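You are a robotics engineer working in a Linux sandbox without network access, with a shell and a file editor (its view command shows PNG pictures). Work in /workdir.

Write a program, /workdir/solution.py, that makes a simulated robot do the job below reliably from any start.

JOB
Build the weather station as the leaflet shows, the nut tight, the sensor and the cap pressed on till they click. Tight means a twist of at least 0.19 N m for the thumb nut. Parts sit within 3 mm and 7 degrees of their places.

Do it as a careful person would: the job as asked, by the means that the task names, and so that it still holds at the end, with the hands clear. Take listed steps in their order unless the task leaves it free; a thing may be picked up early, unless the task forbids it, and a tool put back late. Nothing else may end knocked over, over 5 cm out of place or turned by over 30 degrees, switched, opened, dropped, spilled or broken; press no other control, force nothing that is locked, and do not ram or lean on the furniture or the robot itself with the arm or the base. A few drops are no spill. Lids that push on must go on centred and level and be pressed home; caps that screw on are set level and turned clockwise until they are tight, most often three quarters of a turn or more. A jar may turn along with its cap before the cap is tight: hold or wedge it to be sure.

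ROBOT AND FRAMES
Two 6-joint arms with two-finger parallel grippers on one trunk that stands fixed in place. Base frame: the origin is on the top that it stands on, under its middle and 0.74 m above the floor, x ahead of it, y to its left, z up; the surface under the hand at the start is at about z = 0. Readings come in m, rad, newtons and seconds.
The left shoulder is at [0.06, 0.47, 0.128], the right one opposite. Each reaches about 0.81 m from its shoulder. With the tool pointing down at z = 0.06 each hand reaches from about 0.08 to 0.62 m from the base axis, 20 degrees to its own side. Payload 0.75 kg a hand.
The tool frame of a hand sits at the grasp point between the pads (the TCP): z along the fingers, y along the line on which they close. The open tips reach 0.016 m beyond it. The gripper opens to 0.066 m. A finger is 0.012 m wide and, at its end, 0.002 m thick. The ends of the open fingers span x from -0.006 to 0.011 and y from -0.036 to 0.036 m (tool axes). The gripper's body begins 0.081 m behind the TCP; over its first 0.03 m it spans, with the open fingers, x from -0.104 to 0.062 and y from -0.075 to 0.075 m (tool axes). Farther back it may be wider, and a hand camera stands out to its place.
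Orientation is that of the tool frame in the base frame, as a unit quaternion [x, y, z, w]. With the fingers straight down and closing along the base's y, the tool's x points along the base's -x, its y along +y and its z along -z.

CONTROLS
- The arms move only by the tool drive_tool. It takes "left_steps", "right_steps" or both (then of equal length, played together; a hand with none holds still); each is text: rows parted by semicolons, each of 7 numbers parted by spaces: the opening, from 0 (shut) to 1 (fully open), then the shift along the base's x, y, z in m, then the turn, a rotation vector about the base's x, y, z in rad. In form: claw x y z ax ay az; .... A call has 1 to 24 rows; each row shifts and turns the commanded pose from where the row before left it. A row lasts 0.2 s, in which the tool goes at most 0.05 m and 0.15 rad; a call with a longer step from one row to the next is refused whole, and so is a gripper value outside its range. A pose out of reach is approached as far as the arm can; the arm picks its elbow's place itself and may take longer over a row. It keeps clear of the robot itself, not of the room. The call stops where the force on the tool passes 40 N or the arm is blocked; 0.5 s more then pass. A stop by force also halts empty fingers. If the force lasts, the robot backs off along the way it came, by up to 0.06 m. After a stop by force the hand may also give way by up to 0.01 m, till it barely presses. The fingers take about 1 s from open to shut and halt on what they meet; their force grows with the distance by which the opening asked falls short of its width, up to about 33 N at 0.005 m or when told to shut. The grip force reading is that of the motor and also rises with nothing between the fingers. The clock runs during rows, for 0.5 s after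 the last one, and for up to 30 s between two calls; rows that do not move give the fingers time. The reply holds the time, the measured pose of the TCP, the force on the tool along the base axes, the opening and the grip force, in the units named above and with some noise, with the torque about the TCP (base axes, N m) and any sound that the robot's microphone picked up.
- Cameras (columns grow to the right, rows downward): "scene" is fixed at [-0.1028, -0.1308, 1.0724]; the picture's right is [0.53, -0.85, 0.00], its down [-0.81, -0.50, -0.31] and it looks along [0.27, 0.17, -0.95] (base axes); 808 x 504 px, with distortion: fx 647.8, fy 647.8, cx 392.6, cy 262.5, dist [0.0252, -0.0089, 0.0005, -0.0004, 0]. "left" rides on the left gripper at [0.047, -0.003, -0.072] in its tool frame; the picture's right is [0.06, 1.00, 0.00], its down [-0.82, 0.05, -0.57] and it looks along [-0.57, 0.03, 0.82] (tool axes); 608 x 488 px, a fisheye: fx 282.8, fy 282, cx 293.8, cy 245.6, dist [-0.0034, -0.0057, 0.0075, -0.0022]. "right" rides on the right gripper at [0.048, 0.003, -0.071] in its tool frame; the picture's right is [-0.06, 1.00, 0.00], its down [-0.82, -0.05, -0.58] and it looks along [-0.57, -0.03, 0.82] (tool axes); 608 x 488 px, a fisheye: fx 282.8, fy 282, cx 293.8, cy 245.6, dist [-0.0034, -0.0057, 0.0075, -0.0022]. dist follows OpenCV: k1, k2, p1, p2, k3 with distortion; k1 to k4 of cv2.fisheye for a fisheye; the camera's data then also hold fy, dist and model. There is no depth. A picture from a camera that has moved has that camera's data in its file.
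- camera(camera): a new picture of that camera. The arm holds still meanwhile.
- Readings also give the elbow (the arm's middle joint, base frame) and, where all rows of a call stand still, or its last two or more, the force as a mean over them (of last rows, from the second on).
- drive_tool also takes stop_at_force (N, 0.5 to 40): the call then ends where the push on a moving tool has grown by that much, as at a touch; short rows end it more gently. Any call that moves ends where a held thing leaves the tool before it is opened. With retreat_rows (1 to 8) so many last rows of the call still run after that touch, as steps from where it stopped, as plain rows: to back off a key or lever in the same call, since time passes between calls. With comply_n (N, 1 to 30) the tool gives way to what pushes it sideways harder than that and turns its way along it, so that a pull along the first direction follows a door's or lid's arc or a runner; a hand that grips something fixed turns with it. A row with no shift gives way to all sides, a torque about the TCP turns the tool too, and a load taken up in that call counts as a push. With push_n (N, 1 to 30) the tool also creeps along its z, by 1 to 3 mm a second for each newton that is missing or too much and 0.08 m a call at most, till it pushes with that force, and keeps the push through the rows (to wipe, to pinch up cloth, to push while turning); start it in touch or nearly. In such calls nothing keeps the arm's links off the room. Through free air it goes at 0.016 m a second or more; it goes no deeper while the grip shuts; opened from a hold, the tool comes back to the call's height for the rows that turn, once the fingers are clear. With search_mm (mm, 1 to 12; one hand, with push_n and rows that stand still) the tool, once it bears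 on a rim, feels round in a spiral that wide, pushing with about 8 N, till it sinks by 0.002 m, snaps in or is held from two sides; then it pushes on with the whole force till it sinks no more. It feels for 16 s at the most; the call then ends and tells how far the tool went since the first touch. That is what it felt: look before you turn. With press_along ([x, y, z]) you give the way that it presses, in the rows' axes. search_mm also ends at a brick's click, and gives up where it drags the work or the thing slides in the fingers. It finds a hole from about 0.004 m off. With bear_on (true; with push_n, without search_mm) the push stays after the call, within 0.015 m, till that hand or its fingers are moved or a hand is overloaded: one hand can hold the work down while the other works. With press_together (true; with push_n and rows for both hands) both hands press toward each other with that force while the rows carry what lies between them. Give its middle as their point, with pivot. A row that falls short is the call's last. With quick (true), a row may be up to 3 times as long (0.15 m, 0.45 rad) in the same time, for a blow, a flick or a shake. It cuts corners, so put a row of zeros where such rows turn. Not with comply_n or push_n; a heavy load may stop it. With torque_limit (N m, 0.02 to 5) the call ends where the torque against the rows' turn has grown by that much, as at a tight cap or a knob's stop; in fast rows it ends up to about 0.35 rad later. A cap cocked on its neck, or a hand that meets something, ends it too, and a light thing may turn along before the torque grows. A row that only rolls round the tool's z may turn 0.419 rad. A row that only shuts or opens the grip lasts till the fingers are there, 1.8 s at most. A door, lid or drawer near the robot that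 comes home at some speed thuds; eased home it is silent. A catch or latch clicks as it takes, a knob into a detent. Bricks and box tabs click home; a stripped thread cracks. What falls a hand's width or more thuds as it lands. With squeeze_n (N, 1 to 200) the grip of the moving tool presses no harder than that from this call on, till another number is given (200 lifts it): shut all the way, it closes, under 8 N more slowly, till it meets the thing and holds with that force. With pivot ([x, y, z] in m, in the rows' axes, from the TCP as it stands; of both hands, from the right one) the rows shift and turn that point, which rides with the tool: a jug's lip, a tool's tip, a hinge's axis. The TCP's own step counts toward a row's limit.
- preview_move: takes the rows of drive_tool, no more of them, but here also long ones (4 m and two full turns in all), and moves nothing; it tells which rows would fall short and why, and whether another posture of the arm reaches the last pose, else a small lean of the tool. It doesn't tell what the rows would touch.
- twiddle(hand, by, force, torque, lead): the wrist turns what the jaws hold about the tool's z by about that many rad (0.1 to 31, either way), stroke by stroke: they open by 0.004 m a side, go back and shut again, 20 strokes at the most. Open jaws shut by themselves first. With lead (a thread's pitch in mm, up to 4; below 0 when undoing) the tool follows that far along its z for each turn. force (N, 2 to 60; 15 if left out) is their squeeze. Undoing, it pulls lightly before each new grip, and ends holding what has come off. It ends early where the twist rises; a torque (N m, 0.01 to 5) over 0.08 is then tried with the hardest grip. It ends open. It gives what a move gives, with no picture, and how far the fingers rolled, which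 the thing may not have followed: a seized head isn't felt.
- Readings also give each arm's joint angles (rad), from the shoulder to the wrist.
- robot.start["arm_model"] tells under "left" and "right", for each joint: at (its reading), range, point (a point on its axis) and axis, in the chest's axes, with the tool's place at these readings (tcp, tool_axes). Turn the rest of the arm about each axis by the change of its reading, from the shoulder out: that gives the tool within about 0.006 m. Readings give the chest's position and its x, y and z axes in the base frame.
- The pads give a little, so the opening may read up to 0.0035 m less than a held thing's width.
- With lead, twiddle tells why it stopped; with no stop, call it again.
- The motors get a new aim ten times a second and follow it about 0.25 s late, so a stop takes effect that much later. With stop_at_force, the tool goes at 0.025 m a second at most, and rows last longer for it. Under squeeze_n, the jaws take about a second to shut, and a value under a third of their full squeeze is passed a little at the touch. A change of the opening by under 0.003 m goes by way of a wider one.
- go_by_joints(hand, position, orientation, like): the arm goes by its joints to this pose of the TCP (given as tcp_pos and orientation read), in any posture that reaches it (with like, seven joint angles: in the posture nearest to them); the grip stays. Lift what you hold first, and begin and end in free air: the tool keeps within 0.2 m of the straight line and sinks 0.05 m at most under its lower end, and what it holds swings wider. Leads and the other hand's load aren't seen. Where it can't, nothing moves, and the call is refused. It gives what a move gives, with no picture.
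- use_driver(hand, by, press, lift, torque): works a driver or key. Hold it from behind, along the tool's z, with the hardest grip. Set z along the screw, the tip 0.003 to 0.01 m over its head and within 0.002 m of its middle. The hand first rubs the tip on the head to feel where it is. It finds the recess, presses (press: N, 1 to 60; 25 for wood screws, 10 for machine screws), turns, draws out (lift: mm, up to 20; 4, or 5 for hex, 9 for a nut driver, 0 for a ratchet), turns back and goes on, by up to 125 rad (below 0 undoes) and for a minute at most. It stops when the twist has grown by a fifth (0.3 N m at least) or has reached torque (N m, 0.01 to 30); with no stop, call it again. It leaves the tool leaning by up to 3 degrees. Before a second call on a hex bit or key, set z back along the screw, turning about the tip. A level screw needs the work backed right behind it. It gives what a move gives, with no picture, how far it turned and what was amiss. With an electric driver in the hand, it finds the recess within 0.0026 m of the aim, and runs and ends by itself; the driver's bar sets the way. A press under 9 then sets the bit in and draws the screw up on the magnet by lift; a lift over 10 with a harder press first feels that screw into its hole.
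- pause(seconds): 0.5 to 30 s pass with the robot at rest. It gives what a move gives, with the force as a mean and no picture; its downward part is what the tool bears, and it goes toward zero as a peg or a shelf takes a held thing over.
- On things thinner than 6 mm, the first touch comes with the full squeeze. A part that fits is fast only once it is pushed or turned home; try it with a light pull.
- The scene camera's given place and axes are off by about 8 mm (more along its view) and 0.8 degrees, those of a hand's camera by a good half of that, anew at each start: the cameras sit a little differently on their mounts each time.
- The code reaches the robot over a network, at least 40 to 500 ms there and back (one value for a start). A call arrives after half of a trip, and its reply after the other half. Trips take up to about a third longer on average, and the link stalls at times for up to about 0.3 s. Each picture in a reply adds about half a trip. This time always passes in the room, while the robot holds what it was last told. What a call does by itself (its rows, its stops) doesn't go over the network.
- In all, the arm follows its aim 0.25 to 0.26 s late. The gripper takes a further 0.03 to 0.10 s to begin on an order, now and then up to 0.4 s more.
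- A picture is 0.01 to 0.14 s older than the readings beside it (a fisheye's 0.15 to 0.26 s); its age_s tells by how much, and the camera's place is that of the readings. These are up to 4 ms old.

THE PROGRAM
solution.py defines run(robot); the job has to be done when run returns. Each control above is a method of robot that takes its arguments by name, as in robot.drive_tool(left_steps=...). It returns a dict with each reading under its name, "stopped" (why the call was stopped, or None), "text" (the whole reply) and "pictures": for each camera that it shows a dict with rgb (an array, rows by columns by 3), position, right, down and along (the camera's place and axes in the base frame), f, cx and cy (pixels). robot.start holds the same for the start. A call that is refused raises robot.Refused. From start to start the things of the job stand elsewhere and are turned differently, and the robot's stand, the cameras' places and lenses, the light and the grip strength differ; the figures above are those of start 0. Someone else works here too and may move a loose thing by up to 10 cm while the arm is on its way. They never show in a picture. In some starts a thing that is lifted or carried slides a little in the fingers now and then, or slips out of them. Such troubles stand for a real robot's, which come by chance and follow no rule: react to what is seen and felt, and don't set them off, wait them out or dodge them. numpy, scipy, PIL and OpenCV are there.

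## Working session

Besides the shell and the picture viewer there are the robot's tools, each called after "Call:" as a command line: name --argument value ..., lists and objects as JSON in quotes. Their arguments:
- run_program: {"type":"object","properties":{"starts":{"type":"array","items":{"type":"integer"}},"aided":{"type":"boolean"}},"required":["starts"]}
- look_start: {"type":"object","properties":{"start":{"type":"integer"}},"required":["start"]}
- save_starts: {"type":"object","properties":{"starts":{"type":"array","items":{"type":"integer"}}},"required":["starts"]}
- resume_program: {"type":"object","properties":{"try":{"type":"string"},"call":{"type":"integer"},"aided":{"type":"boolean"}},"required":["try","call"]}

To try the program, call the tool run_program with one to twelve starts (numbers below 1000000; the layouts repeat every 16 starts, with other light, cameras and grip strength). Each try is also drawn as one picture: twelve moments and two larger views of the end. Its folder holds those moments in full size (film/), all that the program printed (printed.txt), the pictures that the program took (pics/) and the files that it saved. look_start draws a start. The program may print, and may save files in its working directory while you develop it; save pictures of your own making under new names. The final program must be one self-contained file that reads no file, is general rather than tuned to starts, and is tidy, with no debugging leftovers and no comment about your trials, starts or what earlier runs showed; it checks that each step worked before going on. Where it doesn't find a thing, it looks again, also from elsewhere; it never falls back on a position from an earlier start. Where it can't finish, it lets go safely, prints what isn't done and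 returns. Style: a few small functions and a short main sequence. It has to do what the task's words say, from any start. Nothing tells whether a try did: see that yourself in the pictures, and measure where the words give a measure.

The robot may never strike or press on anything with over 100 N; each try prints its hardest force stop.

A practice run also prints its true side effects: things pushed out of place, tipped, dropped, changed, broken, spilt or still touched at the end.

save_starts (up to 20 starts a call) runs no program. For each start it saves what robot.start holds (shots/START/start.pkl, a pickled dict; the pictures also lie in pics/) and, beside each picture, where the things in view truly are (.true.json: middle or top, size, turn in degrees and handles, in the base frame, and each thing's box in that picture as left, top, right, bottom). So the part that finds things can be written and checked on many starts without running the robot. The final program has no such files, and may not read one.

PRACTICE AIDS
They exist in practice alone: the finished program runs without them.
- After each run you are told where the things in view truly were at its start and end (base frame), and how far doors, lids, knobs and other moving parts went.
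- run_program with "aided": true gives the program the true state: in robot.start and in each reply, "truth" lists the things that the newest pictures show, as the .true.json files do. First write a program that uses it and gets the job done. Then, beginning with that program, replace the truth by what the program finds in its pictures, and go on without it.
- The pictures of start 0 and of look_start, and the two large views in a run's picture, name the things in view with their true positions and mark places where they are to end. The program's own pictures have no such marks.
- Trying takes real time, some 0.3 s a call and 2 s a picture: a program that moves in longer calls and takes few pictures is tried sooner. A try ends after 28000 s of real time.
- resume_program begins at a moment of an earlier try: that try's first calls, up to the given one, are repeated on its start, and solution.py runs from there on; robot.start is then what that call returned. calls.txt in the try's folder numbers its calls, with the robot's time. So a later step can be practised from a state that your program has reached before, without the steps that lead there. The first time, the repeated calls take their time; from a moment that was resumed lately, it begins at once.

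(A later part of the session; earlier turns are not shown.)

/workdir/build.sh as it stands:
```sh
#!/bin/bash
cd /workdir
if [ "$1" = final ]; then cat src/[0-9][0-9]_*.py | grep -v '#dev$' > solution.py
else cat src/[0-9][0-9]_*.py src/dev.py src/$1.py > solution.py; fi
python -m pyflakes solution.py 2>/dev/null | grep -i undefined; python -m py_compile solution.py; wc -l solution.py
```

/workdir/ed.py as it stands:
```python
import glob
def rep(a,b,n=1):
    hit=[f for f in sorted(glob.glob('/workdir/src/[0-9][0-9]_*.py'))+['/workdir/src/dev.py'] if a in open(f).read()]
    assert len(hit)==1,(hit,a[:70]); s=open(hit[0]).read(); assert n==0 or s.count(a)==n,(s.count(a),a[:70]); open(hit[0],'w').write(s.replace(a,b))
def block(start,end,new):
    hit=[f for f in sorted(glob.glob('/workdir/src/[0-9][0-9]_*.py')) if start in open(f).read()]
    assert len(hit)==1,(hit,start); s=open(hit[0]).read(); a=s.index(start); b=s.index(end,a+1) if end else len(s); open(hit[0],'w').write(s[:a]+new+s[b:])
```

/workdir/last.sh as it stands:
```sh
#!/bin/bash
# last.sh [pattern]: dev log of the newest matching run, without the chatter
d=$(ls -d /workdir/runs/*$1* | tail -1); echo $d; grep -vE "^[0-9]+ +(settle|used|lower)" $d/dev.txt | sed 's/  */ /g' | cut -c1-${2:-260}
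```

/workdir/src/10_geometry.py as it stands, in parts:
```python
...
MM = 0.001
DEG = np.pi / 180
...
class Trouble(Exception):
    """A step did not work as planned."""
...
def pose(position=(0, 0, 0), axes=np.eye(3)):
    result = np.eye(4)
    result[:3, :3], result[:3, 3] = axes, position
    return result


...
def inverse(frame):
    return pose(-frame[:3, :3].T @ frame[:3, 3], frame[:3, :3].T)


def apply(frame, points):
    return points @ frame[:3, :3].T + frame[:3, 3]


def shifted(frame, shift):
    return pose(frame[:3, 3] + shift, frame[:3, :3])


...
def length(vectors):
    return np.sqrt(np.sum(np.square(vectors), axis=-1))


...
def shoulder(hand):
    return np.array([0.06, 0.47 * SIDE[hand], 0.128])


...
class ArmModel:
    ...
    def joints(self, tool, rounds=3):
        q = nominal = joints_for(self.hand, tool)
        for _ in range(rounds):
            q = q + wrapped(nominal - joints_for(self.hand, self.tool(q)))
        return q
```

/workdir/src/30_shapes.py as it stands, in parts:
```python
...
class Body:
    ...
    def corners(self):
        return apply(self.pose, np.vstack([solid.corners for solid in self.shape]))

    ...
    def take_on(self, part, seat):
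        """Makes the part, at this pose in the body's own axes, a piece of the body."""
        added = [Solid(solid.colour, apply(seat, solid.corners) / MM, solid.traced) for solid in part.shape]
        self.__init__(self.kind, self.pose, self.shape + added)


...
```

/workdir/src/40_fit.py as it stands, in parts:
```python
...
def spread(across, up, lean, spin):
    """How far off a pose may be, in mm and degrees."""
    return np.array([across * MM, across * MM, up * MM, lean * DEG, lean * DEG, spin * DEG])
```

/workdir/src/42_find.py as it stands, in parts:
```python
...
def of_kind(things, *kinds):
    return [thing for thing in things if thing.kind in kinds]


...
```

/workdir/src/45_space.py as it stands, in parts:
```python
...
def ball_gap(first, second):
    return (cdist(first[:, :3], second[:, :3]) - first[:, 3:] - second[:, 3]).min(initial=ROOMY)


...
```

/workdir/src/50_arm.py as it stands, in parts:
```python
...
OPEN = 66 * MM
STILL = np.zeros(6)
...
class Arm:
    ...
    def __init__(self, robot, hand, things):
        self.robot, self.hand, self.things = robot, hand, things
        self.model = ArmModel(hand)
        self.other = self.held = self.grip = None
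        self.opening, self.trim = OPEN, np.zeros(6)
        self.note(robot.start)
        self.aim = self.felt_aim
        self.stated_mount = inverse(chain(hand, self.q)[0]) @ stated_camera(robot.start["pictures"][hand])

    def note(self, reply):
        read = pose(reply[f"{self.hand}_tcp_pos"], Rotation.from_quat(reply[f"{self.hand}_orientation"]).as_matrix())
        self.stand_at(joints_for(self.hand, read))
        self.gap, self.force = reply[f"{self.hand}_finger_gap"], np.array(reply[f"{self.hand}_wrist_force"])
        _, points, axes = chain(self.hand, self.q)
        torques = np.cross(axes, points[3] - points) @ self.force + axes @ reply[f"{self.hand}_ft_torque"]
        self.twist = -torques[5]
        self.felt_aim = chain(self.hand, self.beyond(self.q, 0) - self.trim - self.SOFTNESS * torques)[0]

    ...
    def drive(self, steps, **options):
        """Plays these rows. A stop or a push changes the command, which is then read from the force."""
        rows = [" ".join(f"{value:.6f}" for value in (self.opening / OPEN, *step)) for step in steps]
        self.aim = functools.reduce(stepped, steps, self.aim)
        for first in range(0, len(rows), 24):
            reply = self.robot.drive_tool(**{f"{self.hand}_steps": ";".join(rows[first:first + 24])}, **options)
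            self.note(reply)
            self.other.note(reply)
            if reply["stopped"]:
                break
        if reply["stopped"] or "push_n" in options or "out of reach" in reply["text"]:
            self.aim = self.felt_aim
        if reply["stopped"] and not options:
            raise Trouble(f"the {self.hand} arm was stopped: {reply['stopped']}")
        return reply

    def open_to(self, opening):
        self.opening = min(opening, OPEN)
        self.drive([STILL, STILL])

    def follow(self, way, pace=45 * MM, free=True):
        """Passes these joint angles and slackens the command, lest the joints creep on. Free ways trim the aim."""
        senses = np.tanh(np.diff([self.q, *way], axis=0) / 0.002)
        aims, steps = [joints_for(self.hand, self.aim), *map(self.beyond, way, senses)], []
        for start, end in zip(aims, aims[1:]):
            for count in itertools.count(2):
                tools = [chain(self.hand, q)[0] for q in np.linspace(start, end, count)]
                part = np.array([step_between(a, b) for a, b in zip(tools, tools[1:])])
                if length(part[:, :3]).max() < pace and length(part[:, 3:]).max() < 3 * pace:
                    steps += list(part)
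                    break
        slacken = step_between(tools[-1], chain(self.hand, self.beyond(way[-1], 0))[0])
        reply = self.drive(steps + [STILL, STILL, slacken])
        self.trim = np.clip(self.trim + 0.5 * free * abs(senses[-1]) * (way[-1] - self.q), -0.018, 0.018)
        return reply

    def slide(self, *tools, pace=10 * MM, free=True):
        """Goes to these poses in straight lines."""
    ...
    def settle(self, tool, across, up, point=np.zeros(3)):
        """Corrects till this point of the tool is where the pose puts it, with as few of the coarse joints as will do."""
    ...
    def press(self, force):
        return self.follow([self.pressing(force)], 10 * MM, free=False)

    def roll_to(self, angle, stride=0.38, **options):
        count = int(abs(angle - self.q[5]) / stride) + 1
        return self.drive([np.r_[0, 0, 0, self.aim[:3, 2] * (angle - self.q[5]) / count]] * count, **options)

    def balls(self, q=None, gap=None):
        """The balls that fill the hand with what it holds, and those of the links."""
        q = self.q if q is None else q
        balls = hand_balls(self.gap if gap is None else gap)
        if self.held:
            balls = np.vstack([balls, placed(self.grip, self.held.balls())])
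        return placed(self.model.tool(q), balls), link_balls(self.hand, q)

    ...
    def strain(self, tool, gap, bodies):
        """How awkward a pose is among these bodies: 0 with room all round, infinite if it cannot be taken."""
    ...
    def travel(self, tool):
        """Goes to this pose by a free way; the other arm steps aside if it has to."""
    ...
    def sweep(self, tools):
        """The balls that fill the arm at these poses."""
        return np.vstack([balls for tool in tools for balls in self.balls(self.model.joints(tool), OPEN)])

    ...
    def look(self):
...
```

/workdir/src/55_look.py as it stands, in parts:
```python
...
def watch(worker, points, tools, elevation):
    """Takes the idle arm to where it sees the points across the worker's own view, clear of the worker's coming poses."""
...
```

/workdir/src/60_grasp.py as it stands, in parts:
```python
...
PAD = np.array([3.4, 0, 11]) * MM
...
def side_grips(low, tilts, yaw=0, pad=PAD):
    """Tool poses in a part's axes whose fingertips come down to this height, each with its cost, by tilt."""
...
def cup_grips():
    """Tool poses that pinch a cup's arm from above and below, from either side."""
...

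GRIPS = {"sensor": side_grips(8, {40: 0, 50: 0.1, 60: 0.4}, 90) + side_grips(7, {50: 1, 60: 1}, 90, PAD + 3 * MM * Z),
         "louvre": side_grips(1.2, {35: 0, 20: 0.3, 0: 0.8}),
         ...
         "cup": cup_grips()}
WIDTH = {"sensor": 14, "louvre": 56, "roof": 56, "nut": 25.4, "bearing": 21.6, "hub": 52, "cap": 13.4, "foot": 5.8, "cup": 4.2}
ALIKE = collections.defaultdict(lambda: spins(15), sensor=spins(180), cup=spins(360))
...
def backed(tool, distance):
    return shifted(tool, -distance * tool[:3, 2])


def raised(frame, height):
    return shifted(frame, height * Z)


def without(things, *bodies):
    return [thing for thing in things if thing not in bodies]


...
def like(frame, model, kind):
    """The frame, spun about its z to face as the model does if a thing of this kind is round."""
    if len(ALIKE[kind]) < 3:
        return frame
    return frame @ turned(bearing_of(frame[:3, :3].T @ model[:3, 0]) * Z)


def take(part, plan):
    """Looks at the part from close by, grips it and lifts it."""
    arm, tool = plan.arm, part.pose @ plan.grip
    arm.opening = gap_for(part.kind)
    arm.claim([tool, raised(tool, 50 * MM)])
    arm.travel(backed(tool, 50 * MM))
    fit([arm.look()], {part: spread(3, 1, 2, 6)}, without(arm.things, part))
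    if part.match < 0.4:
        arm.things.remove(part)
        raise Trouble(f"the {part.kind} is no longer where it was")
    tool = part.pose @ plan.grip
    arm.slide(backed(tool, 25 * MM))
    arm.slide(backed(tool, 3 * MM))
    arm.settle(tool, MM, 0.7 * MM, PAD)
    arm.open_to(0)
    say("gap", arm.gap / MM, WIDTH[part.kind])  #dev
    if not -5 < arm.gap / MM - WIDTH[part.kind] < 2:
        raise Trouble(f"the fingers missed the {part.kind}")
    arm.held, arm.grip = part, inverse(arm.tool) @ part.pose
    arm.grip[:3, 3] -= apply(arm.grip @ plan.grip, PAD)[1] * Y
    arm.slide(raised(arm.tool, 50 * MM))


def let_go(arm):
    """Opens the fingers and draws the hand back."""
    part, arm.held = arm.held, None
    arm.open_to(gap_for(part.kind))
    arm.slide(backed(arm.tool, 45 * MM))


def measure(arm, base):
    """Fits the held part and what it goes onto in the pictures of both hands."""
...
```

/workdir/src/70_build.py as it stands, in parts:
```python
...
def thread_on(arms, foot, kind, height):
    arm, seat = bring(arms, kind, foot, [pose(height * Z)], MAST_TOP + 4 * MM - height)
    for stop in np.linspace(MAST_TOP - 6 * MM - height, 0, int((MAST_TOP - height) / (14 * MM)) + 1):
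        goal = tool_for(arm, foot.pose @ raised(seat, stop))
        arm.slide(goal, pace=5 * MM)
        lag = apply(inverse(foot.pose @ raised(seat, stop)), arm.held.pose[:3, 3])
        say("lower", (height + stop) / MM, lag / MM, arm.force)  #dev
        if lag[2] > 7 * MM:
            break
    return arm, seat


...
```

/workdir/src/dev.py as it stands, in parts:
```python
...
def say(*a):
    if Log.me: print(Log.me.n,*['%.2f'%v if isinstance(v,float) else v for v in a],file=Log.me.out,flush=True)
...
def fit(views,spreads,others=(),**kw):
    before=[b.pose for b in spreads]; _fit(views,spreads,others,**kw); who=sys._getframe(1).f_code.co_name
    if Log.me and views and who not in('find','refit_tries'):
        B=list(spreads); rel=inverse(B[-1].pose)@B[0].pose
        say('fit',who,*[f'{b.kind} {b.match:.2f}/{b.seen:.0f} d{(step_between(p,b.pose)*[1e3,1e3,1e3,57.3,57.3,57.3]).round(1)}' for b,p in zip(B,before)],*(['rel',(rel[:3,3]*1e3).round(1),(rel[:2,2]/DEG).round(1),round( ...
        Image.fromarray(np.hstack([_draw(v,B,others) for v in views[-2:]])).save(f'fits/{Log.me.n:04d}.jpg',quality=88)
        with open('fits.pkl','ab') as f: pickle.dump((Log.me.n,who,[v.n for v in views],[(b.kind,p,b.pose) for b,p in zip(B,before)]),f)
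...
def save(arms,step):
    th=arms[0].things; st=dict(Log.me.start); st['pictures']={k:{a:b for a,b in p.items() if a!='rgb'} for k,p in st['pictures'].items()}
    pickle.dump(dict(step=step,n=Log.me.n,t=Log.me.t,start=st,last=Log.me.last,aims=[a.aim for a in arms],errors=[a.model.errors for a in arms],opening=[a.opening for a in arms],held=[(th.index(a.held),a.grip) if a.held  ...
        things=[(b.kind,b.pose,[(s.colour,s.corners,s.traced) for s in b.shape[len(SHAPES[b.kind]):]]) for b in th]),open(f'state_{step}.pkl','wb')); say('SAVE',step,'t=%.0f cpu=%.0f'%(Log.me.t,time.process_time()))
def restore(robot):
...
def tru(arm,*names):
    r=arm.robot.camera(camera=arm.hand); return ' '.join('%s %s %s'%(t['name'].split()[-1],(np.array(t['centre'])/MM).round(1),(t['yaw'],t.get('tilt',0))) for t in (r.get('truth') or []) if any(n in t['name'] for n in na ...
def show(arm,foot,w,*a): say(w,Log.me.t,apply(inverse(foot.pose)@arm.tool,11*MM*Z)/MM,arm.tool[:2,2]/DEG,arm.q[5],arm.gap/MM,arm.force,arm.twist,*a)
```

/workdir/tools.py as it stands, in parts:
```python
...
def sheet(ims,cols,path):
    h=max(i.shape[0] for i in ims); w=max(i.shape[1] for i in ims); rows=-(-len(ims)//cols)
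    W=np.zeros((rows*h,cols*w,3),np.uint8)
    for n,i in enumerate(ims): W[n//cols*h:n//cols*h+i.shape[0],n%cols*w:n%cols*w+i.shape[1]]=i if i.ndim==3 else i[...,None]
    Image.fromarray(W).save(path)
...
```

```bash
cd /workdir && ./last.sh "" 200 | sed -E 's/ d\[[^]]*\]//g'
```

```text
/workdir/runs/021_start17
304 resumed 013_start17:7 [-0.1 -0.1 0.1] [-0.2 0. -0.1]
307 fit measure nut 0.92/349 foot 0.79/1387 rel [ 0.5 0.7 131.8] [0.1 0.7] 105
308 watch 1.08 False
314 fit regrip nut 0.82/363 foot 0.71/1839 rel [ 0.7 0.5 131.6] [0.1 0.2] 104
320 roll 594.90 [ 2.43 -1.96 142.04] [ 0.99 -0.22] 2.79 24.60 [ 6.7 -14.8 8.3] 0.06 foot [305. 21. 86.] (-97.0, 1) nut [305. 20. 138.] (61.0, 1)
324 fit regrip nut 0.85/345 foot 0.73/1779 rel [ 0.2 0.1 130.5] [0.1 0. ] 102
328 roll 608.30 [ -0.11 0.16 138.98] [-0.07 0.57] 2.79 24.60 [ 6.6 -12.4 9.8] 0.02 foot [305. 25. 87.] (-125.0, 3) nut [305. 23. 138.] (101.0, 3)
332 fit regrip nut 0.86/341 foot 0.72/1810 rel [ 0.4 0.1 129.5] [0.4 0.1] 101
338 roll 625.00 [ -1.01 3.15 137.85] [-0.1 0.83] 2.79 24.80 [ 5.1 -7.5 0.4] 0.01 foot [308. 31. 86.] (131.0, 0) nut [308. 31. 136.] (142.0, 0)
342 fit regrip nut 0.88/346 foot 0.75/1817 rel [ 0.2 0. 128.7] [0.2 0.1] 103
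347 roll 640.80 [ -2.15 3.27 138.96] [0.59 1.06] 2.79 24.80 [ 5.3 -8.4 -0.2] 0.04 foot [312. 36. 87.] (26.0, 2) nut [313. 34. 136.] (-176.0, 2)
351 fit regrip nut 0.86/346 foot 0.72/1796 rel [ 0.4 0.5 127.9] [0.4 0.3] 107
356 roll 655.60 [ -0.88 2.48 136.79] [0.14 0.26] 2.79 25.10 [ 6.4 -11.9 3.2] 0.05 foot [314. 40. 86.] (-141.0, 0) nut [314. 40. 134.] (-136.0, 0)
360 fit regrip nut 0.83/355 foot 0.74/1830 rel [ -0. 0. 127.5] [0.3 0.1] 108
364 roll 669.00 [ -1.64 1.09 137.78] [0.3 0.69] 2.80 24.80 [-0.6 0.7 -0.2] 0.00 foot [316. 42. 86.] (123.0, 1) nut [315. 42. 134.] (-98.0, 1)
368 fit regrip nut 0.84/354 foot 0.73/1827 rel [ 0.1 0.1 126.6] [0.3 0.1] 107
373 roll 684.30 [ -0.66 -0.21 136.58] [-0.38 -0.15] 2.79 24.60 [ 5.6 -8.7 2.6] 0.05 foot [318. 42. 86.] (16.0, 0) nut [318. 42. 133.] (-57.0, 0)
377 fit regrip nut 0.87/346 foot 0.79/1796 rel [ 0.4 0.2 125.7] [ 0.4 -0.2] 104
384 roll 702.00 [ -0.63 1.8 134.06] [-0.01 0.2 ] 2.79 24.60 [ 5. -7.1 -0.3] 0.03 foot [321. 43. 86.] (-162.0, 0) nut [321. 44. 132.] (-16.0, 0)
388 fit regrip nut 0.84/355 foot 0.74/1858 rel [ -0.1 0.1 125.2] [ 0.4 -0.3] 102
392 roll 716.00 [ -2.15 0.32 134.45] [0.68 0.44] 2.79 24.60 [ 2. -3.9 1.4] 0.05 foot [322. 47. 87.] (97.0, 1) nut [322. 46. 132.] (28.0, 1)
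396 fit regrip nut 0.86/341 foot 0.73/1771 rel [ -0. 0.1 124.5] [ 0.7 -0. ] 103
403 roll 733.80 [ 0.12 -1.05 133.84] [-0.14 -0.11] 2.79 24.60 [-0.8 0.4 0.3] 0.02 foot [321. 48. 86.] (-74.0, 0) nut [321. 49. 131.] (69.0, 0)
404 SAVE snug t=735 cpu=19
408 fit regrip nut 0.88/348 foot 0.78/1786 rel [ 0. 0. 124.3] [ 0.6 -0.2] 104
414 A press 747.50 [ 0.8 -0.13 128.92] [-0. 0.25] 0.01 25.10 [-2.1 3.6 25.2] -0.02 foot [321. 48. 86.] (-74.0, 0) nut [321. 48. 131.] (68.0, 0)
416 A roll 749.10 [ 0.77 -0.32 128.83] [0.01 0.35] 0.49 25.10 [-3.9 6.2 24.6] 0.11 foot [321. 48. 86.] (-74.0, 0) nut [321. 48. 131.] (41.0, 0)
417 A off 751.30 [ 2.09 -0.04 131.32] [0.18 0.19] 0.49 25.10 [ 3. -3.5 0.6] 0.00
421 fit regrip nut 0.87/349 foot 0.79/1796 rel [ -0.3 -0.1 124.3] [ 0.5 -0.3] 105
427 A press 763.00 [ 0.64 -0.04 129.14] [0.36 0.17] 0.01 24.60 [-8.8 13.1 19.8] 0.04 foot [323. 46. 86.] (-73.0, 0) nut [323. 46. 131.] (41.0, 0)
429 A roll 764.60 [ 0.61 -0.14 129.06] [0.34 0.35] 0.49 24.60 [ 3.1 -6.8 28.5] 0.10 foot [323. 46. 86.] (-73.0, 0) nut [323. 46. 131.] (12.0, 0)
430 A off 766.90 [ 1.41 -0. 130.57] [0.59 0.27] 0.49 24.60 [ 0. -1.3 -0.4] -0.04
434 fit regrip nut 0.91/342 foot 0.76/1807 rel [ -0.4 -0.3 124.2] [0.7 0. ] 105
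439 A press 777.10 [ 1.51 -0.13 128.83] [0.87 0.14] 0.01 24.80 [-0.8 1.6 26.8] -0.02 foot [324. 45. 86.] (-73.0, 0) nut [324. 45. 131.] (12.0, 0)
441 A roll 778.40 [ 1.66 -0.87 128.63] [0.67 0.19] 0.49 24.60 [-8.3 12.6 19.3] 0.12 foot [324. 45. 86.] (-73.0, 0) nut [324. 45. 131.] (-15.0, 0)
442 A off 780.60 [ 1.75 -1.03 129.14] [0.84 0.2 ] 0.49 24.60 [-2.8 4.7 -0.7] -0.05
446 fit regrip nut 0.87/334 foot 0.78/1798 rel [ -0.4 -0.4 124.7] [0.7 0.1] 103
450 hold 22 0.72 0.56 [ 0.78 0.67 1.54 1.25 0.9 -1.99]
457 touch 809.70 [17.18 7.8 23.7 ] [-19.19 43.41] -2.00 60.00 [ 0.4 -0.6 2. ] -0.02
458 press 812.30 [17.32 7.36 22.87] [-19.27 43.44] -2.00 60.00 [-1.2 -0.5 32.3] -0.01
462 fit regrip nut 0.87/331 foot 0.71/3267 rel [ -0.4 -0.4 124.3] [0.4 0.1] 100
464 B 817.60 [ 0.72 -0.84 135.67] [0.15 0.04] -0.00 24.80 [ 2.6 -4.1 1.7] -0.02 foot [325. 45. 86.] (-72.0, 0) nut [325. 45. 131.] (-15.0, 0)
466 B roll 819.20 [ 1.33 -1.02 135.76] [ 0.2 -0.13] 0.47 24.60 [ 1.2 -2. 0.3] 0.21 foot [325. 45. 86.] (-72.0, 0) nut [325. 45. 131.] (-15.0, 0)
470 fit regrip nut 0.85/331 foot 0.73/3269 rel [ -0.4 -0.3 124.3] [0.1 0.2] 99
472 B 824.60 [ 0.77 -0.59 135.11] [ 0.24 -0.02] 0.01 24.80 [ 8.3 -14. 6.5] -0.04 foot [325. 45. 86.] (-72.0, 0) nut [325. 45. 131.] (-15.0, 0)
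474 B roll 826.50 [ 0.31 -0.83 135.2 ] [0.19 0.03] 0.48 24.60 [ 3.3 -4.7 0. ] 0.20 foot [325. 45. 86.] (-72.0, 0) nut [325. 45. 131.] (-15.0, 0)
478 fit regrip nut 0.87/327 foot 0.69/3276 rel [ -0.3 -0.6 124.3] [0.2 0.1] 98
480 B 831.90 [ 0.23 -0.87 135.56] [0.15 0.04] 0.00 24.80 [ 2.1 -3.5 1. ] -0.01 foot [325. 45. 86.] (-72.0, 0) nut [325. 45. 131.] (-15.0, 0)
482 B roll 833.50 [ 0.55 -0.89 135.56] [ 0.28 -0.05] 0.47 24.60 [-2.5 1.5 0.5] 0.21 foot [325. 45. 86.] (-72.0, 0) nut [325. 45. 131.] (-15.0, 0)
486 SAVE tight t=843 cpu=31
```

```bash
cd /workdir && export OMP_NUM_THREADS=1
python - <<'E'
from ed import *
rep('''        self.opening, self.trim = OPEN, np.zeros(6)
''','''        self.opening, self.trim, self.heard = OPEN, np.zeros(6), ""
''')
rep('''        self.twist = -torques[5]
''','''        self.twist = -torques[5]  #dev
        self.heard += reply.get("heard") or ""
''')
block('GRIPS = {','WIDTH = {','''GRIPS = {"sensor": side_grips(10, {40: 0, 50: 0.1, 60: 0.4}, 90) + side_grips(8, {50: 1, 60: 1}, 90, PAD + 3 * MM * Z),
         "louvre": side_grips(2.5, {35: 0, 20: 0.3, 0: 0.8, 50: 0.6}),
         "roof": side_grips(2.5, {35: 0.1, 20: 0, 0: 0.5, 50: 0.6}),
         "nut": side_grips(5.5, {20: 0, 35: 0.1, 0: 0.2, 50: 0.6}),
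         "bearing": side_grips(1.2, {15: 0, 0: 0.2, 30: 0.2, 45: 0.6}),
         "hub": side_grips(7, {20: 0, 35: 0.2, 0: 0.3, 50: 0.6}),
         "cap": side_grips(10, {15: 0, 0: 0.2, 35: 0.3, 50: 0.7, 70: 1.5}),
         "foot": side_grips(150, {0: 0, 20: 0.1, 40: 0.3, 60: 0.6}),
         "cup": cup_grips()}
''')
rep('''    arm.travel(backed(tool, 50 * MM))
    fit([arm.look()], {part: spread(3, 1, 2, 6)}, without(arm.things, part))
''','''    arm.travel(raised(backed(tool, 25 * MM), 55 * MM))
    views = [arm.look()]
    arm.slide(backed(tool, 35 * MM))
    fit(views + [arm.look()], {part: spread(3, 1, 2, 6)}, without(arm.things, part))
''')
rep('''    arm.slide(backed(tool, 25 * MM))
    arm.slide(backed(tool, 3 * MM))
    arm.settle(tool, MM, 0.7 * MM, PAD)
''','''    arm.slide(backed(tool, 22 * MM))
    arm.slide(backed(tool, MM))
    arm.settle(tool, 1.2 * MM, 1.2 * MM, PAD)
''')
rep("arm.slide(goal, pace=5 * MM)","arm.slide(goal, pace=5 * MM, free=False)")
open('src/70_build.py','a').write('''

NUT_SEAT, TIGHT = pose(124.2 * MM * Z), 0.21
NUT_GRIP = side_grips(4, {0: 0}, pad=PAD * [0.3, 0, 1])[0][1]


def hold_down(arm, foot, keep_off):
    """Presses the foot's plate onto the table with both fingertips, clear of these balls."""
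    arm.opening = 60 * MM
    tools = [foot.pose @ spin @ shifted(grip, -off * MM * X) for _, grip in side_grips(13, {55: 0, 50: 0})
             for spin in spins(10) for off in (20, 26)]
    costs = [arm.strain(tool, arm.opening, arm.things) for tool in tools]
    gaps = [ball_gap(arm.sweep([tool]), keep_off) if cost < np.inf else 0 for cost, tool in zip(costs, tools)]
    best = np.argmin(np.array(costs) + 10 * np.maximum(1 - np.array(gaps) / (15 * MM), 0) ** 2)
    say("hold", costs[best], gaps[best] / MM, best, arm.model.joints(tools[best]))  #dev
    if gaps[best] < 3 * MM:
        raise Trouble("there is no room to hold the foot")
    arm.travel(backed(tools[best], 50 * MM))
    arm.slide(raised(tools[best], 4 * MM))
    arm.settle(raised(tools[best], 2 * MM), 1.5 * MM, 2 * MM, PAD)
    arm.slide(raised(tools[best], -3 * MM), free=False)
    arm.press(16)


def regrip(arm, nut, foot, angle):
    """Grips the nut anew with the wrist at this angle, and tells how far it still is over its seat."""
    arm.open_to(36 * MM)
    arm.roll_to(angle)
    fit([arm.other.look(), arm.look()], {nut: spread(4, 1, 1, 5), foot: spread(4, 1, 1.5, 8)}, without(arm.things, nut, foot))
    if nut.match < 0.4:
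        raise Trouble("the nut is not on the mast")
    arm.settle(like(pose(nut.pose[:3, 3]), arm.tool @ inverse(NUT_GRIP), "nut") @ NUT_GRIP, MM, 1.5 * MM, PAD * Z)
    arm.open_to(0)
    return (inverse(foot.pose @ NUT_SEAT) @ nut.pose)[2, 3]


def tighten_nut(arms, foot):
    nut = of_kind(arms[0].things, "nut")[0]
    arm = min(arms, key=lambda arm: length(shoulder(arm.hand) - nut.pose[:3, 3]))
    tool = arm.model.tool(arm.model.joints(nut.pose @ NUT_GRIP) * [1, 1, 1, 1, 1, 0])
    arm.opening = 36 * MM
    arm.travel(raised(tool, 55 * MM))
    arm.slide(raised(tool, 3 * MM))
    hold_down(arm.other, foot, np.vstack([balls for roll in np.linspace(-3, 3, 20) for balls in arm.balls(np.r_[arm.q[:5], roll])]))
    for _ in range(14):
        left = regrip(arm, nut, foot, -2.8)
        if arm.roll_to(2.8, 0.3, torque_limit=0.15)["stopped"] and left < 2.5 * MM:
            break
        show(arm, foot, "roll")  #dev
    proofs = 0
    for _ in range(8):
        regrip(arm, nut, foot, np.clip(arm.q[5], -2, 2))
        proofs += "torque" in (arm.roll_to(arm.q[5] + 0.6, 0.13, torque_limit=TIGHT)["stopped"] or "")
        show(arm, foot, "tight", proofs)  #dev
        if proofs == 3:
            break
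    arm.open_to(36 * MM)
    arm.slide(raised(arm.tool, 55 * MM))
    arm.other.slide(raised(arm.other.tool, 5 * MM), backed(arm.other.tool, 50 * MM))
    foot.take_on(nut, NUT_SEAT)
    arm.things.remove(nut)
''')
E
cat > src/e9.py <<'E'
def run(robot):
    arms,step=restore(robot); arm=[a for a in arms if a.held][0]; foot=of_kind(arm.things,'foot')[0]; nut=arm.held
    for a in arms: a.aim=a.felt_aim
    let_go(arm); tighten_nut(arms,foot); save(arms,'nut')
    for kind,h in (('bearing',137),('hub',140),('cap',160)):
        arm,seat=thread_on(arms,foot,kind,h*MM); part=arm.held; measure(arm,foot)
        if kind=='cap':
            for f in (6,12): arm.press(f); show(arm,foot,'press',arm.heard,tru(arm,'cap','foot'))
            arm.press(-2)
        let_go(arm); fit([arm.other.look(), arm.look()], {part: spread(2, 4, 5, 5), foot: spread(3, 1, 0.6, 4)}, without(arm.things, part, foot)); say(tru(arm,kind,'foot'))
        if kind!='cap': foot.take_on(part,inverse(foot.pose)@part.pose); arm.things.remove(part)
        arm.drive([STILL]); save(arms,kind)
    tool=pose(apply(part.pose,25*MM*Z)-arm.tool[:3,:3]@np.array([5,0,15.3])*MM,arm.tool[:3,:3]); arm.open_to(0)
    arm.slide(raised(tool,8*MM)); arm.settle(raised(tool,2*MM),.8*MM,2*MM,PAD); arm.slide(raised(tool,-3*MM),free=False); show(arm,foot,'touch')
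    for f in (6,12,18,22):
        arm.press(f); show(arm,foot,'press',arm.heard,tru(arm.other,'cap','foot'))
        if 'snap' in arm.heard: break
    arm.slide(raised(arm.tool,30*MM)); fit([arm.other.look(), arm.look()], {part: spread(2, 4, 5, 5), foot: spread(3, 1, 0.6, 4)}, without(arm.things, part, foot)); arm.drive([STILL]); save(arms,'pressed')
E
./build.sh e9; echo 013_start17:7 > load.txt
```

```text
1434 solution.py
```

Call:
resume_program --try "013_start17" --call 304 --aided true

```text
start 17: the program crashed; ended at 697 s after 67 calls; force stops 0; side effects: ws nut is still touched; picture: runs/022_start17/film.png
truly, at the start (base frame, m): mast foot middle [0.308, 0.021, 0.086], turned -87.0 degrees; louvre dish middle [0.07, 0.132, 0.008], turned -28.0 degrees; louvre dish middle [0.329, 0.132, 0.008], turned 164.0 degrees; louvre dish middle [0.364, 0.256, 0.008], turned -5.0 degrees; louvre dish middle [0.183, 0.271, 0.008], turned 106.0 degrees; roof dish middle [0.338, 0.394, 0.008], turned 155.0 degrees; ball bearing middle [0.264, -0.151, 0.021], turned -90.0 degrees; rotor hub middle [0.207, -0.259, 0.017], turned -142.0 degrees; wind cup middle [0.481, -0.195, 0.008], turned 58.0 degrees; wind cup middle [0.192, 0.035, 0.008], turned 29.0 degrees; wind cup middle [0.12, -0.097, 0.008], turned 102.0 degrees; humidity sensor middle [0.395, -0.05, 0.01], turned 14.0 degrees; thumb nut middle [0.173, -0.085, 0.007], turned 1.0 degrees; mast cap middle [0.226, 0.169, 0.012], turned -102.0 degrees; parts board middle [0.302, -0.196, 0.014], turned -90.0 degrees; leaflet middle [0.546, 0.119, 0.133], turned -85.0 degrees
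truly, at the end (base frame, m): mast foot middle [0.289, 0.036, 0.095], turned -58.0 degrees; louvre dish middle [0.3, 0.037, 0.063], turned -13.0 degrees; louvre dish middle [0.289, 0.036, 0.093], turned -75.0 degrees; louvre dish middle [0.283, 0.036, 0.108], turned 27.0 degrees; louvre dish middle [0.295, 0.037, 0.078], turned 109.0 degrees; roof dish middle [0.278, 0.035, 0.123], turned 159.0 degrees; ball bearing middle [0.264, -0.151, 0.021], turned -90.0 degrees; rotor hub middle [0.207, -0.259, 0.017], turned -142.0 degrees; wind cup middle [0.481, -0.195, 0.008], turned 58.0 degrees; wind cup middle [0.183, 0.03, 0.008], turned 29.0 degrees; wind cup middle [0.12, -0.097, 0.008], turned 102.0 degrees; humidity sensor middle [0.292, 0.027, 0.037], turned -59.0 degrees; thumb nut middle [0.273, 0.034, 0.137], turned 39.0 degrees; mast cap middle [0.226, 0.169, 0.012], turned -102.0 degrees; parts board middle [0.302, -0.196, 0.014], turned -90.0 degrees; leaflet middle [0.546, 0.119, 0.133], turned -85.0 degrees
Traceback (most recent call last):
  File "solution.py", line 1420, in run
    let_go(arm); tighten_nut(arms,foot); save(arms,'nut')
                 ~~~~~~~~~~~^^^^^^^^^^^
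  File "solution.py", line 1344, in tighten_nut
    left = regrip(arm, nut, foot, -2.8)
  File "solution.py", line 1329, in regrip
    raise Trouble("the nut is not on the mast")
<run_path>.Trouble: the nut is not on the mast
```

```bash
cd /workdir && ./last.sh "" 200 | sed -E 's/ d\[[^]]*\]//g'
```

```text
/workdir/runs/022_start17
304 resumed 013_start17:7 [-0.1 -0.1 0.1] [-0.2 0. -0.1]
308 hold 0.86 7.85 21 [ 1.46 0.6 1.71 -1.27 0.88 2.1 ]
317 fit regrip nut 0.88/339 foot 0.79/2598 rel [ 0.7 0.4 131.9] [-0.8 -0.5] 104
322 roll 605.80 [ -1.93 0.92 137.96] [0.58 0.32] 2.79 24.60 [ 5.6 -10.9 3.2] 0.05
326 fit regrip nut 0.84/345 foot 0.80/2609 rel [ 0.8 0.4 130.5] [-0.9 -0. ] 100
330 roll 621.10 [ -2.51 1.46 137.38] [-0.18 0.62] 2.79 24.60 [ 5.2 -9.2 3.9] 0.05
334 fit regrip nut 0.84/339 foot 0.71/2567 rel [ 0.3 0.2 130.3] [-1.1 0. ] 100
337 roll 634.70 [ -1.72 1.18 139.02] [0.02 1.16] 2.79 24.60 [ 5.6 -9.1 4.4] 0.06
341 fit regrip nut 0.68/338 foot 0.52/2632 rel [ 0.4 -1.9 129.8] [-1.1 -0. ] 100
345 roll 649.60 [ -3.18 2.07 137.92] [0.27 0.2 ] 2.79 24.60 [ 3.9 -6.5 2.9] 0.02
349 fit regrip nut 0.67/338 foot 0.40/2559 rel [ 0.8 -3.3 128.6] [-0.8 -0.9] 104
353 roll 664.40 [ -2.22 -0.76 137.21] [-0.65 0.68] 2.78 24.80 [-3.5 7.8 0.8] 0.05
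357 fit regrip nut 0.71/330 foot 0.41/2569 rel [ 0.2 -3.1 127.2] [-0.8 -1.3] 105
361 roll 679.60 [ -3.32 -1.49 134.99] [-0.4 0.7] 2.79 24.80 [ 2.4 -2.1 -0.4] 0.10
365 fit regrip nut 0.68/333 foot 0.41/2593 rel [ 0.2 -3. 125.8] [-0.6 -1.7] 106
367 roll 692.10 [ -2.09 -1.22 135.55] [-0.37 0.44] 2.78 24.80 [ 1.6 -3.8 -0.2] 0.04
371 fit regrip nut 0.17/313 foot 0.21/2398 rel [ 1.1 -6.6 125.7] [-0.8 -2. ] 105
```

```bash
cd /workdir && python - <<'E'
from tools import *
a=sorted(glob.glob('runs/022_start17/pics/*right.png')); f=sorted(glob.glob('runs/022_start17/film/*'))
im=np.array(Image.open('runs/022_start17/film.png').convert('RGB')); print(im.shape)
sheet([np.array(Image.open(x).convert('RGB'))[::-1,::-1] for x in (a[-3],a[-1])],2,'v/a.png')
Image.fromarray(im[int(im.shape[0]*.55):]).save('v/b.png')
E
```

```text
(1000, 1280, 3)
```

View /workdir/v/a.png

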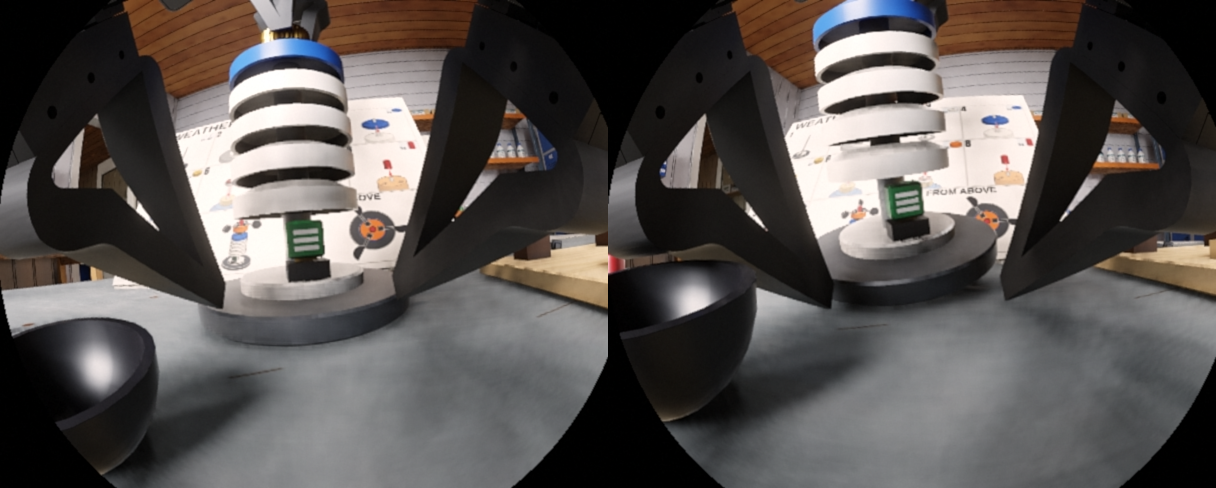

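View /workdir/v/b.png

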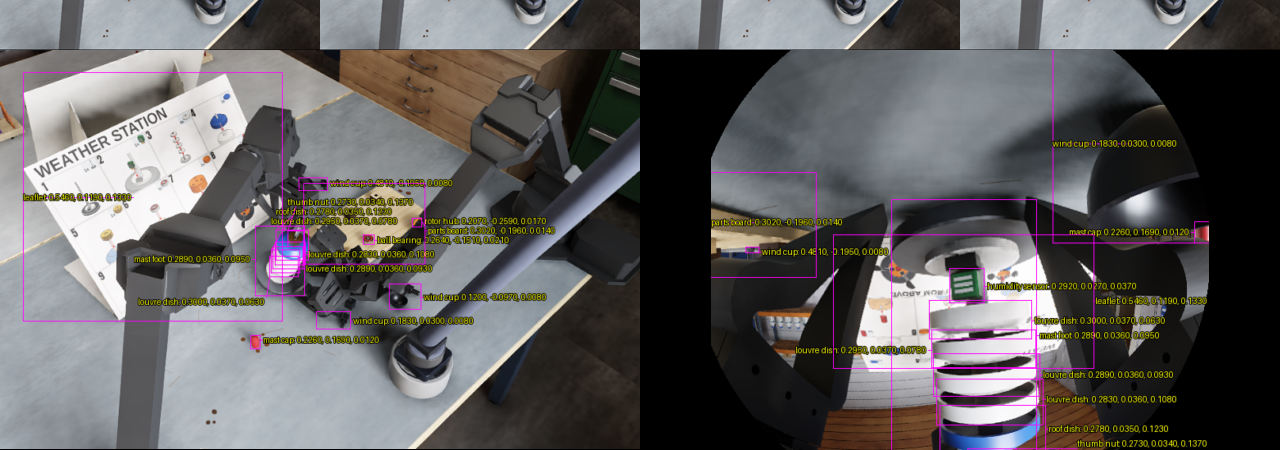

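```bash
cd /workdir && export OMP_NUM_THREADS=1
python - <<'E'
from ed import *
block('def hold_down(','def regrip(','')
block('    hold_down(arm.other',None,'''    watch(arm, nut.corners()[::8], [arm.model.tool(np.r_[arm.q[:5], roll]) for roll in np.linspace(-3, 3, 16)], 5 * DEG)
    for _ in range(14):
        if regrip(arm, nut, foot, -2.8) < 0.5 * MM:
            break
        arm.press(6)
        arm.roll_to(2.8, 0.3, torque_limit=0.15)
        show(arm, foot, "roll", tru(arm.other, "nut", "foot"))  #dev
        arm.press(-2)
    proofs = 0
    for _ in range(12):
        regrip(arm, nut, foot, np.clip(arm.q[5], -2, 2))
        arm.slide(raised(arm.tool, -5 * MM), free=False)
        arm.press(18)
        proofs += "torque" in (arm.roll_to(arm.q[5] + 0.7, 0.13, torque_limit=TIGHT + 0.02 * proofs)["stopped"] or "")
        show(arm, foot, "tight", proofs, tru(arm.other, "nut", "foot"))  #dev
        arm.press(-2)
        if proofs == 4:
            break
    arm.open_to(36 * MM)
    arm.slide(raised(arm.tool, 55 * MM))
    foot.take_on(nut, NUT_SEAT)
    arm.things.remove(nut)
''')
rep("Z), 0.21","Z), 0.28")
E
./build.sh e9
```

```text
1420 solution.py
```

Call:
resume_program --try "013_start17" --call 304 --aided true

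```text
start 17: the program crashed; ended at 841 s after 172 calls; force stops 1, the hardest at 40 N; side effects: ws roof is still touched; ws nut is still touched; picture: runs/023_start17/film.png
truly, at the start (base frame, m): mast foot middle [0.308, 0.021, 0.086], turned -87.0 degrees; louvre dish middle [0.07, 0.132, 0.008], turned -28.0 degrees; louvre dish middle [0.329, 0.132, 0.008], turned 164.0 degrees; louvre dish middle [0.364, 0.256, 0.008], turned -5.0 degrees; louvre dish middle [0.183, 0.271, 0.008], turned 106.0 degrees; roof dish middle [0.338, 0.394, 0.008], turned 155.0 degrees; ball bearing middle [0.264, -0.151, 0.021], turned -90.0 degrees; rotor hub middle [0.207, -0.259, 0.017], turned -142.0 degrees; wind cup middle [0.481, -0.195, 0.008], turned 58.0 degrees; wind cup middle [0.192, 0.035, 0.008], turned 29.0 degrees; wind cup middle [0.12, -0.097, 0.008], turned 102.0 degrees; humidity sensor middle [0.395, -0.05, 0.01], turned 14.0 degrees; thumb nut middle [0.173, -0.085, 0.007], turned 1.0 degrees; mast cap middle [0.226, 0.169, 0.012], turned -102.0 degrees; parts board middle [0.302, -0.196, 0.014], turned -90.0 degrees; leaflet middle [0.546, 0.119, 0.133], turned -85.0 degrees
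truly, at the end (base frame, m): mast foot middle [0.296, 0.024, 0.086], turned -128.0 degrees; louvre dish middle [0.297, 0.024, 0.052], turned -102.0 degrees; louvre dish middle [0.296, 0.024, 0.084], turned 136.0 degrees; louvre dish middle [0.296, 0.024, 0.099], turned -134.0 degrees; louvre dish middle [0.297, 0.024, 0.068], turned -2.0 degrees; roof dish middle [0.296, 0.024, 0.115], turned -79.0 degrees; ball bearing middle [0.264, -0.151, 0.021], turned -90.0 degrees; rotor hub middle [0.207, -0.259, 0.017], turned -142.0 degrees; wind cup middle [0.481, -0.195, 0.008], turned 58.0 degrees; wind cup middle [0.192, 0.035, 0.008], turned 29.0 degrees; wind cup middle [0.12, -0.097, 0.008], turned 102.0 degrees; humidity sensor middle [0.282, 0.036, 0.03], turned -128.0 degrees; thumb nut middle [0.296, 0.024, 0.13], turned 174.0 degrees; mast cap middle [0.226, 0.169, 0.012], turned -102.0 degrees; parts board middle [0.302, -0.196, 0.014], turned -90.0 degrees; leaflet middle [0.546, 0.119, 0.133], turned -85.0 degrees
Traceback (most recent call last):
  File "solution.py", line 1406, in run
    let_go(arm); tighten_nut(arms,foot); save(arms,'nut')
                 ~~~~~~~~~~~^^^^^^^^^^^
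  File "solution.py", line 1336, in tighten_nut
    arm.press(18)
    ~~~~~~~~~^^^^
  File "solution.py", line 915, in press
    return self.follow([self.pressing(force)], 10 * MM, free=False)
           ~~~~~~~~~~~^^^^^^^^^^^^^^^^^^^^^^^^^^^^^^^^^^^^^^^^^^^^^
  File "solution.py", line 878, in follow
    reply = self.drive(steps + [STILL, STILL, slacken])
  File "solution.py", line 859, in drive
    raise Trouble(f"the {self.hand} arm was stopped: {reply['stopped']}")
<run_path>.Trouble: the left arm was stopped: stopped in row 8 (left hand): the force on the tool passed its limit at 40 N (the readings are from after the stop); the commanded pose is now the measured one
```

```bash
cd /workdir && ./last.sh "" 200 | sed -E 's/ d\[[^]]*\]//g; s/the commanded pose.*//'
```

```text
/workdir/runs/023_start17
304 resumed 013_start17:7 [-0.1 -0.1 0.1] [-0.2 0. -0.1]
308 watch 1.97 False
315 fit regrip nut 0.85/362 foot 0.77/1688 rel [ 0.7 0.7 131.7] [-0.5 -0.2] 103
322 roll 608.60 [ 0.29 -1.6 136.8 ] [0.62 0.42] 2.79 24.60 [ 5.3 -11.7 12.7] 0.05 foot [307. 20. 86.] (-86.0, 0) nut [307. 20. 137.] (60.0, 0)
327 fit regrip nut 0.86/369 foot 0.79/1724 rel [ 0.8 0.2 130.3] [-0.3 -0.2] 105
332 roll 626.40 [ 0.5 -1.92 133.41] [0.11 0.38] 2.79 24.60 [ 0.3 -2.2 5.4] 0.03 foot [306. 20. 86.] (-88.0, 0) nut [306. 20. 136.] (101.0, 0)
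337 fit regrip nut 0.88/364 foot 0.79/1715 rel [ 0.7 0.5 129.3] [-0.3 0.2] 105
342 roll 644.00 [ 1.2 -3.56 133.41] [-0.08 0.82] 2.79 24.60 [ 2.7 -8.9 7.4] 0.02 foot [304. 19. 86.] (-92.0, 0) nut [304. 19. 135.] (145.0, 0)
347 fit regrip nut 0.86/362 foot 0.81/1719 rel [ 0.7 0.3 128.1] [-0.2 -0.1] 104
351 roll 660.40 [ -0.23 -2.08 133.27] [-0.16 1.22] 2.79 24.60 [ 1.6 -4.9 7.8] 0.02 foot [302. 20. 86.] (-97.0, 0) nut [302. 20. 134.] (-172.0, 0)
356 fit regrip nut 0.78/362 foot 0.78/1748 rel [ 0.9 0.3 127.3] [-0.4 0.2] 102
361 roll 678.40 [ -0.17 -5.7 131.61] [-0.17 1.47] 2.79 24.60 [-1.5 0.4 5.3] 0.03 foot [296. 24. 87.] (-112.0, 2) nut [296. 22. 134.] (-125.0, 2)
366 fit regrip nut 0.76/352 foot 0.79/1746 rel [ 0.5 0.1 126.3] [-0.7 -0.3] 104
372 roll 697.10 [ 0.59 -4.21 133.13] [-0.41 0.58] 2.79 24.80 [-0.1 -2. 8.9] 0.02 foot [294. 26. 86.] (-117.0, 0) nut [294. 25. 132.] (-84.0, 0)
377 fit regrip nut 0.87/334 foot 0.81/1762 rel [ 0.8 0.1 124.9] [-0.1 -0.1] 107
385 roll 718.80 [ -0.16 -3.58 129.12] [0.1 1.23] 2.79 24.60 [-4.9 5.7 3. ] 0.04 foot [293. 26. 86.] (-128.0, 1) nut [293. 26. 131.] (-35.0, 1)
390 fit regrip nut 0.82/342 foot 0.80/1758 rel [ 0.8 0.2 124. ] [-0.4 -0. ] 108
397 fit regrip nut 0.93/321 foot 0.78/1705 rel [ 0.6 -0.4 124.1] [-0.1 0.1] 107
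404 tight 746.00 [ 1. 0.79 128.69] [ 0.53 -0.66] -1.30 24.80 [ 1.2 -3.3 28.1] 0.13 0 foot [293. 28. 86.] (-128.0, 0) nut [293. 28. 131.] (-74.0, 0)
409 fit regrip nut 0.95/314 foot 0.78/1729 rel [ 0.2 -0.7 123.8] [-0.4 -0. ] 110
416 tight 762.50 [ 1.51 0.44 128.24] [ 0.08 -0.32] -0.60 24.60 [-2.8 6.1 25. ] 0.11 0 foot [294. 27. 86.] (-128.0, 0) nut [294. 27. 130.] (-113.0, 0)
421 fit regrip nut 0.93/330 foot 0.78/1793 rel [ -0.2 -0.6 123.7] [-0.2 0.3] 111
427 tight 777.60 [ 1.35 -0.14 127.89] [-0.07 0.11] 0.09 24.80 [-8.1 12.3 20.6] 0.15 0 foot [295. 26. 86.] (-127.0, 0) nut [295. 26. 130.] (-152.0, 0)
432 fit regrip nut 0.80/361 foot 0.74/1784 rel [ -0.3 -0.2 123.7] [0.2 0.3] 112
438 TEXT drive_tool {'torque_limit': 0.28} stopped in row 6 (left hand): the torque grew by the amount asked; 
439 tight 794.70 [ 0.73 -0.56 127.96] [-0.1 1.32] 0.73 24.60 [-7.2 12.3 -0.3] -0.05 1 foot [296. 25. 86.] (-127.0, 0) nut [296. 25. 130.] (173.0, 0)
444 fit regrip nut 0.68/346 foot 0.73/1782 rel [ -0.4 0.1 123.7] [0.5 0.3] 112
451 TEXT drive_tool {'torque_limit': 0.30000000000000004} stopped in row 3 (left hand): the torque grew by the amount asked; 
452 tight 810.70 [ -0.45 -0.38 128.02] [0.68 0.62] 0.79 24.60 [ 4.1 -9.5 5.5] -0.16 2 foot [297. 24. 86.] (-128.0, 0) nut [297. 24. 130.] (177.0, 0)
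457 fit regrip nut 0.69/343 foot 0.76/1752 rel [ -0.4 0.1 123.8] [0.9 0.1] 113
463 TEXT drive_tool {'torque_limit': 0.32} stopped in row 3 (left hand): the torque grew by the amount asked; 
464 tight 825.00 [ 0.51 -0.28 128.27] [0.21 1.28] 0.93 24.60 [-6.3 12.3 0.3] -0.12 3 foot [296. 25. 86.] (-128.0, 0) nut [296. 25. 130.] (174.0, 0)
469 fit regrip nut 0.80/329 foot 0.75/1747 rel [ -0.2 0.2 123.8] [ 0.9 -0. ] 112
476 TEXT drive_tool {} stopped in row 8 (left hand): the force on the tool passed its limit at 40 N (the readings are from after the stop); 
```

```bash
cd /workdir && export OMP_NUM_THREADS=1
python - <<'E'
from ed import *
block('    proofs = 0\n','    arm.open_to(36 * MM)\n    arm.slide(raised(arm.tool, 55','''    tight = False
    for _ in range(12):
        regrip(arm, nut, foot, np.clip(arm.q[5], -2, 1.5))
        arm.slide(raised(arm.tool, -5 * MM), free=False)
        arm.press(14)
        if tight:
            break
        tight = "torque" in (arm.roll_to(arm.q[5] + 1, 0.13, torque_limit=TIGHT)["stopped"] or "")
        show(arm, foot, "tight", tight, tru(arm.other, "nut", "foot"))  #dev
        arm.press(-2)
    arm.roll_to(arm.q[5] + 0.35, 0.1)
    show(arm, foot, "last", tight, tru(arm.other, "nut", "foot"))  #dev
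    arm.press(-2)
''')
rep("Z), 0.28","Z), 0.3")
rep('''        if reply["stopped"] and not options:
            raise Trouble(f"the {self.hand} arm was stopped: {reply['stopped']}")
''','')
rep('''        self.trim = np.clip(''','''        if free and reply["stopped"]:
            raise Trouble(f"the {self.hand} arm was stopped: {reply['stopped']}")
        self.trim = np.clip(''')
E
./build.sh e9
```

```text
1423 solution.py
```

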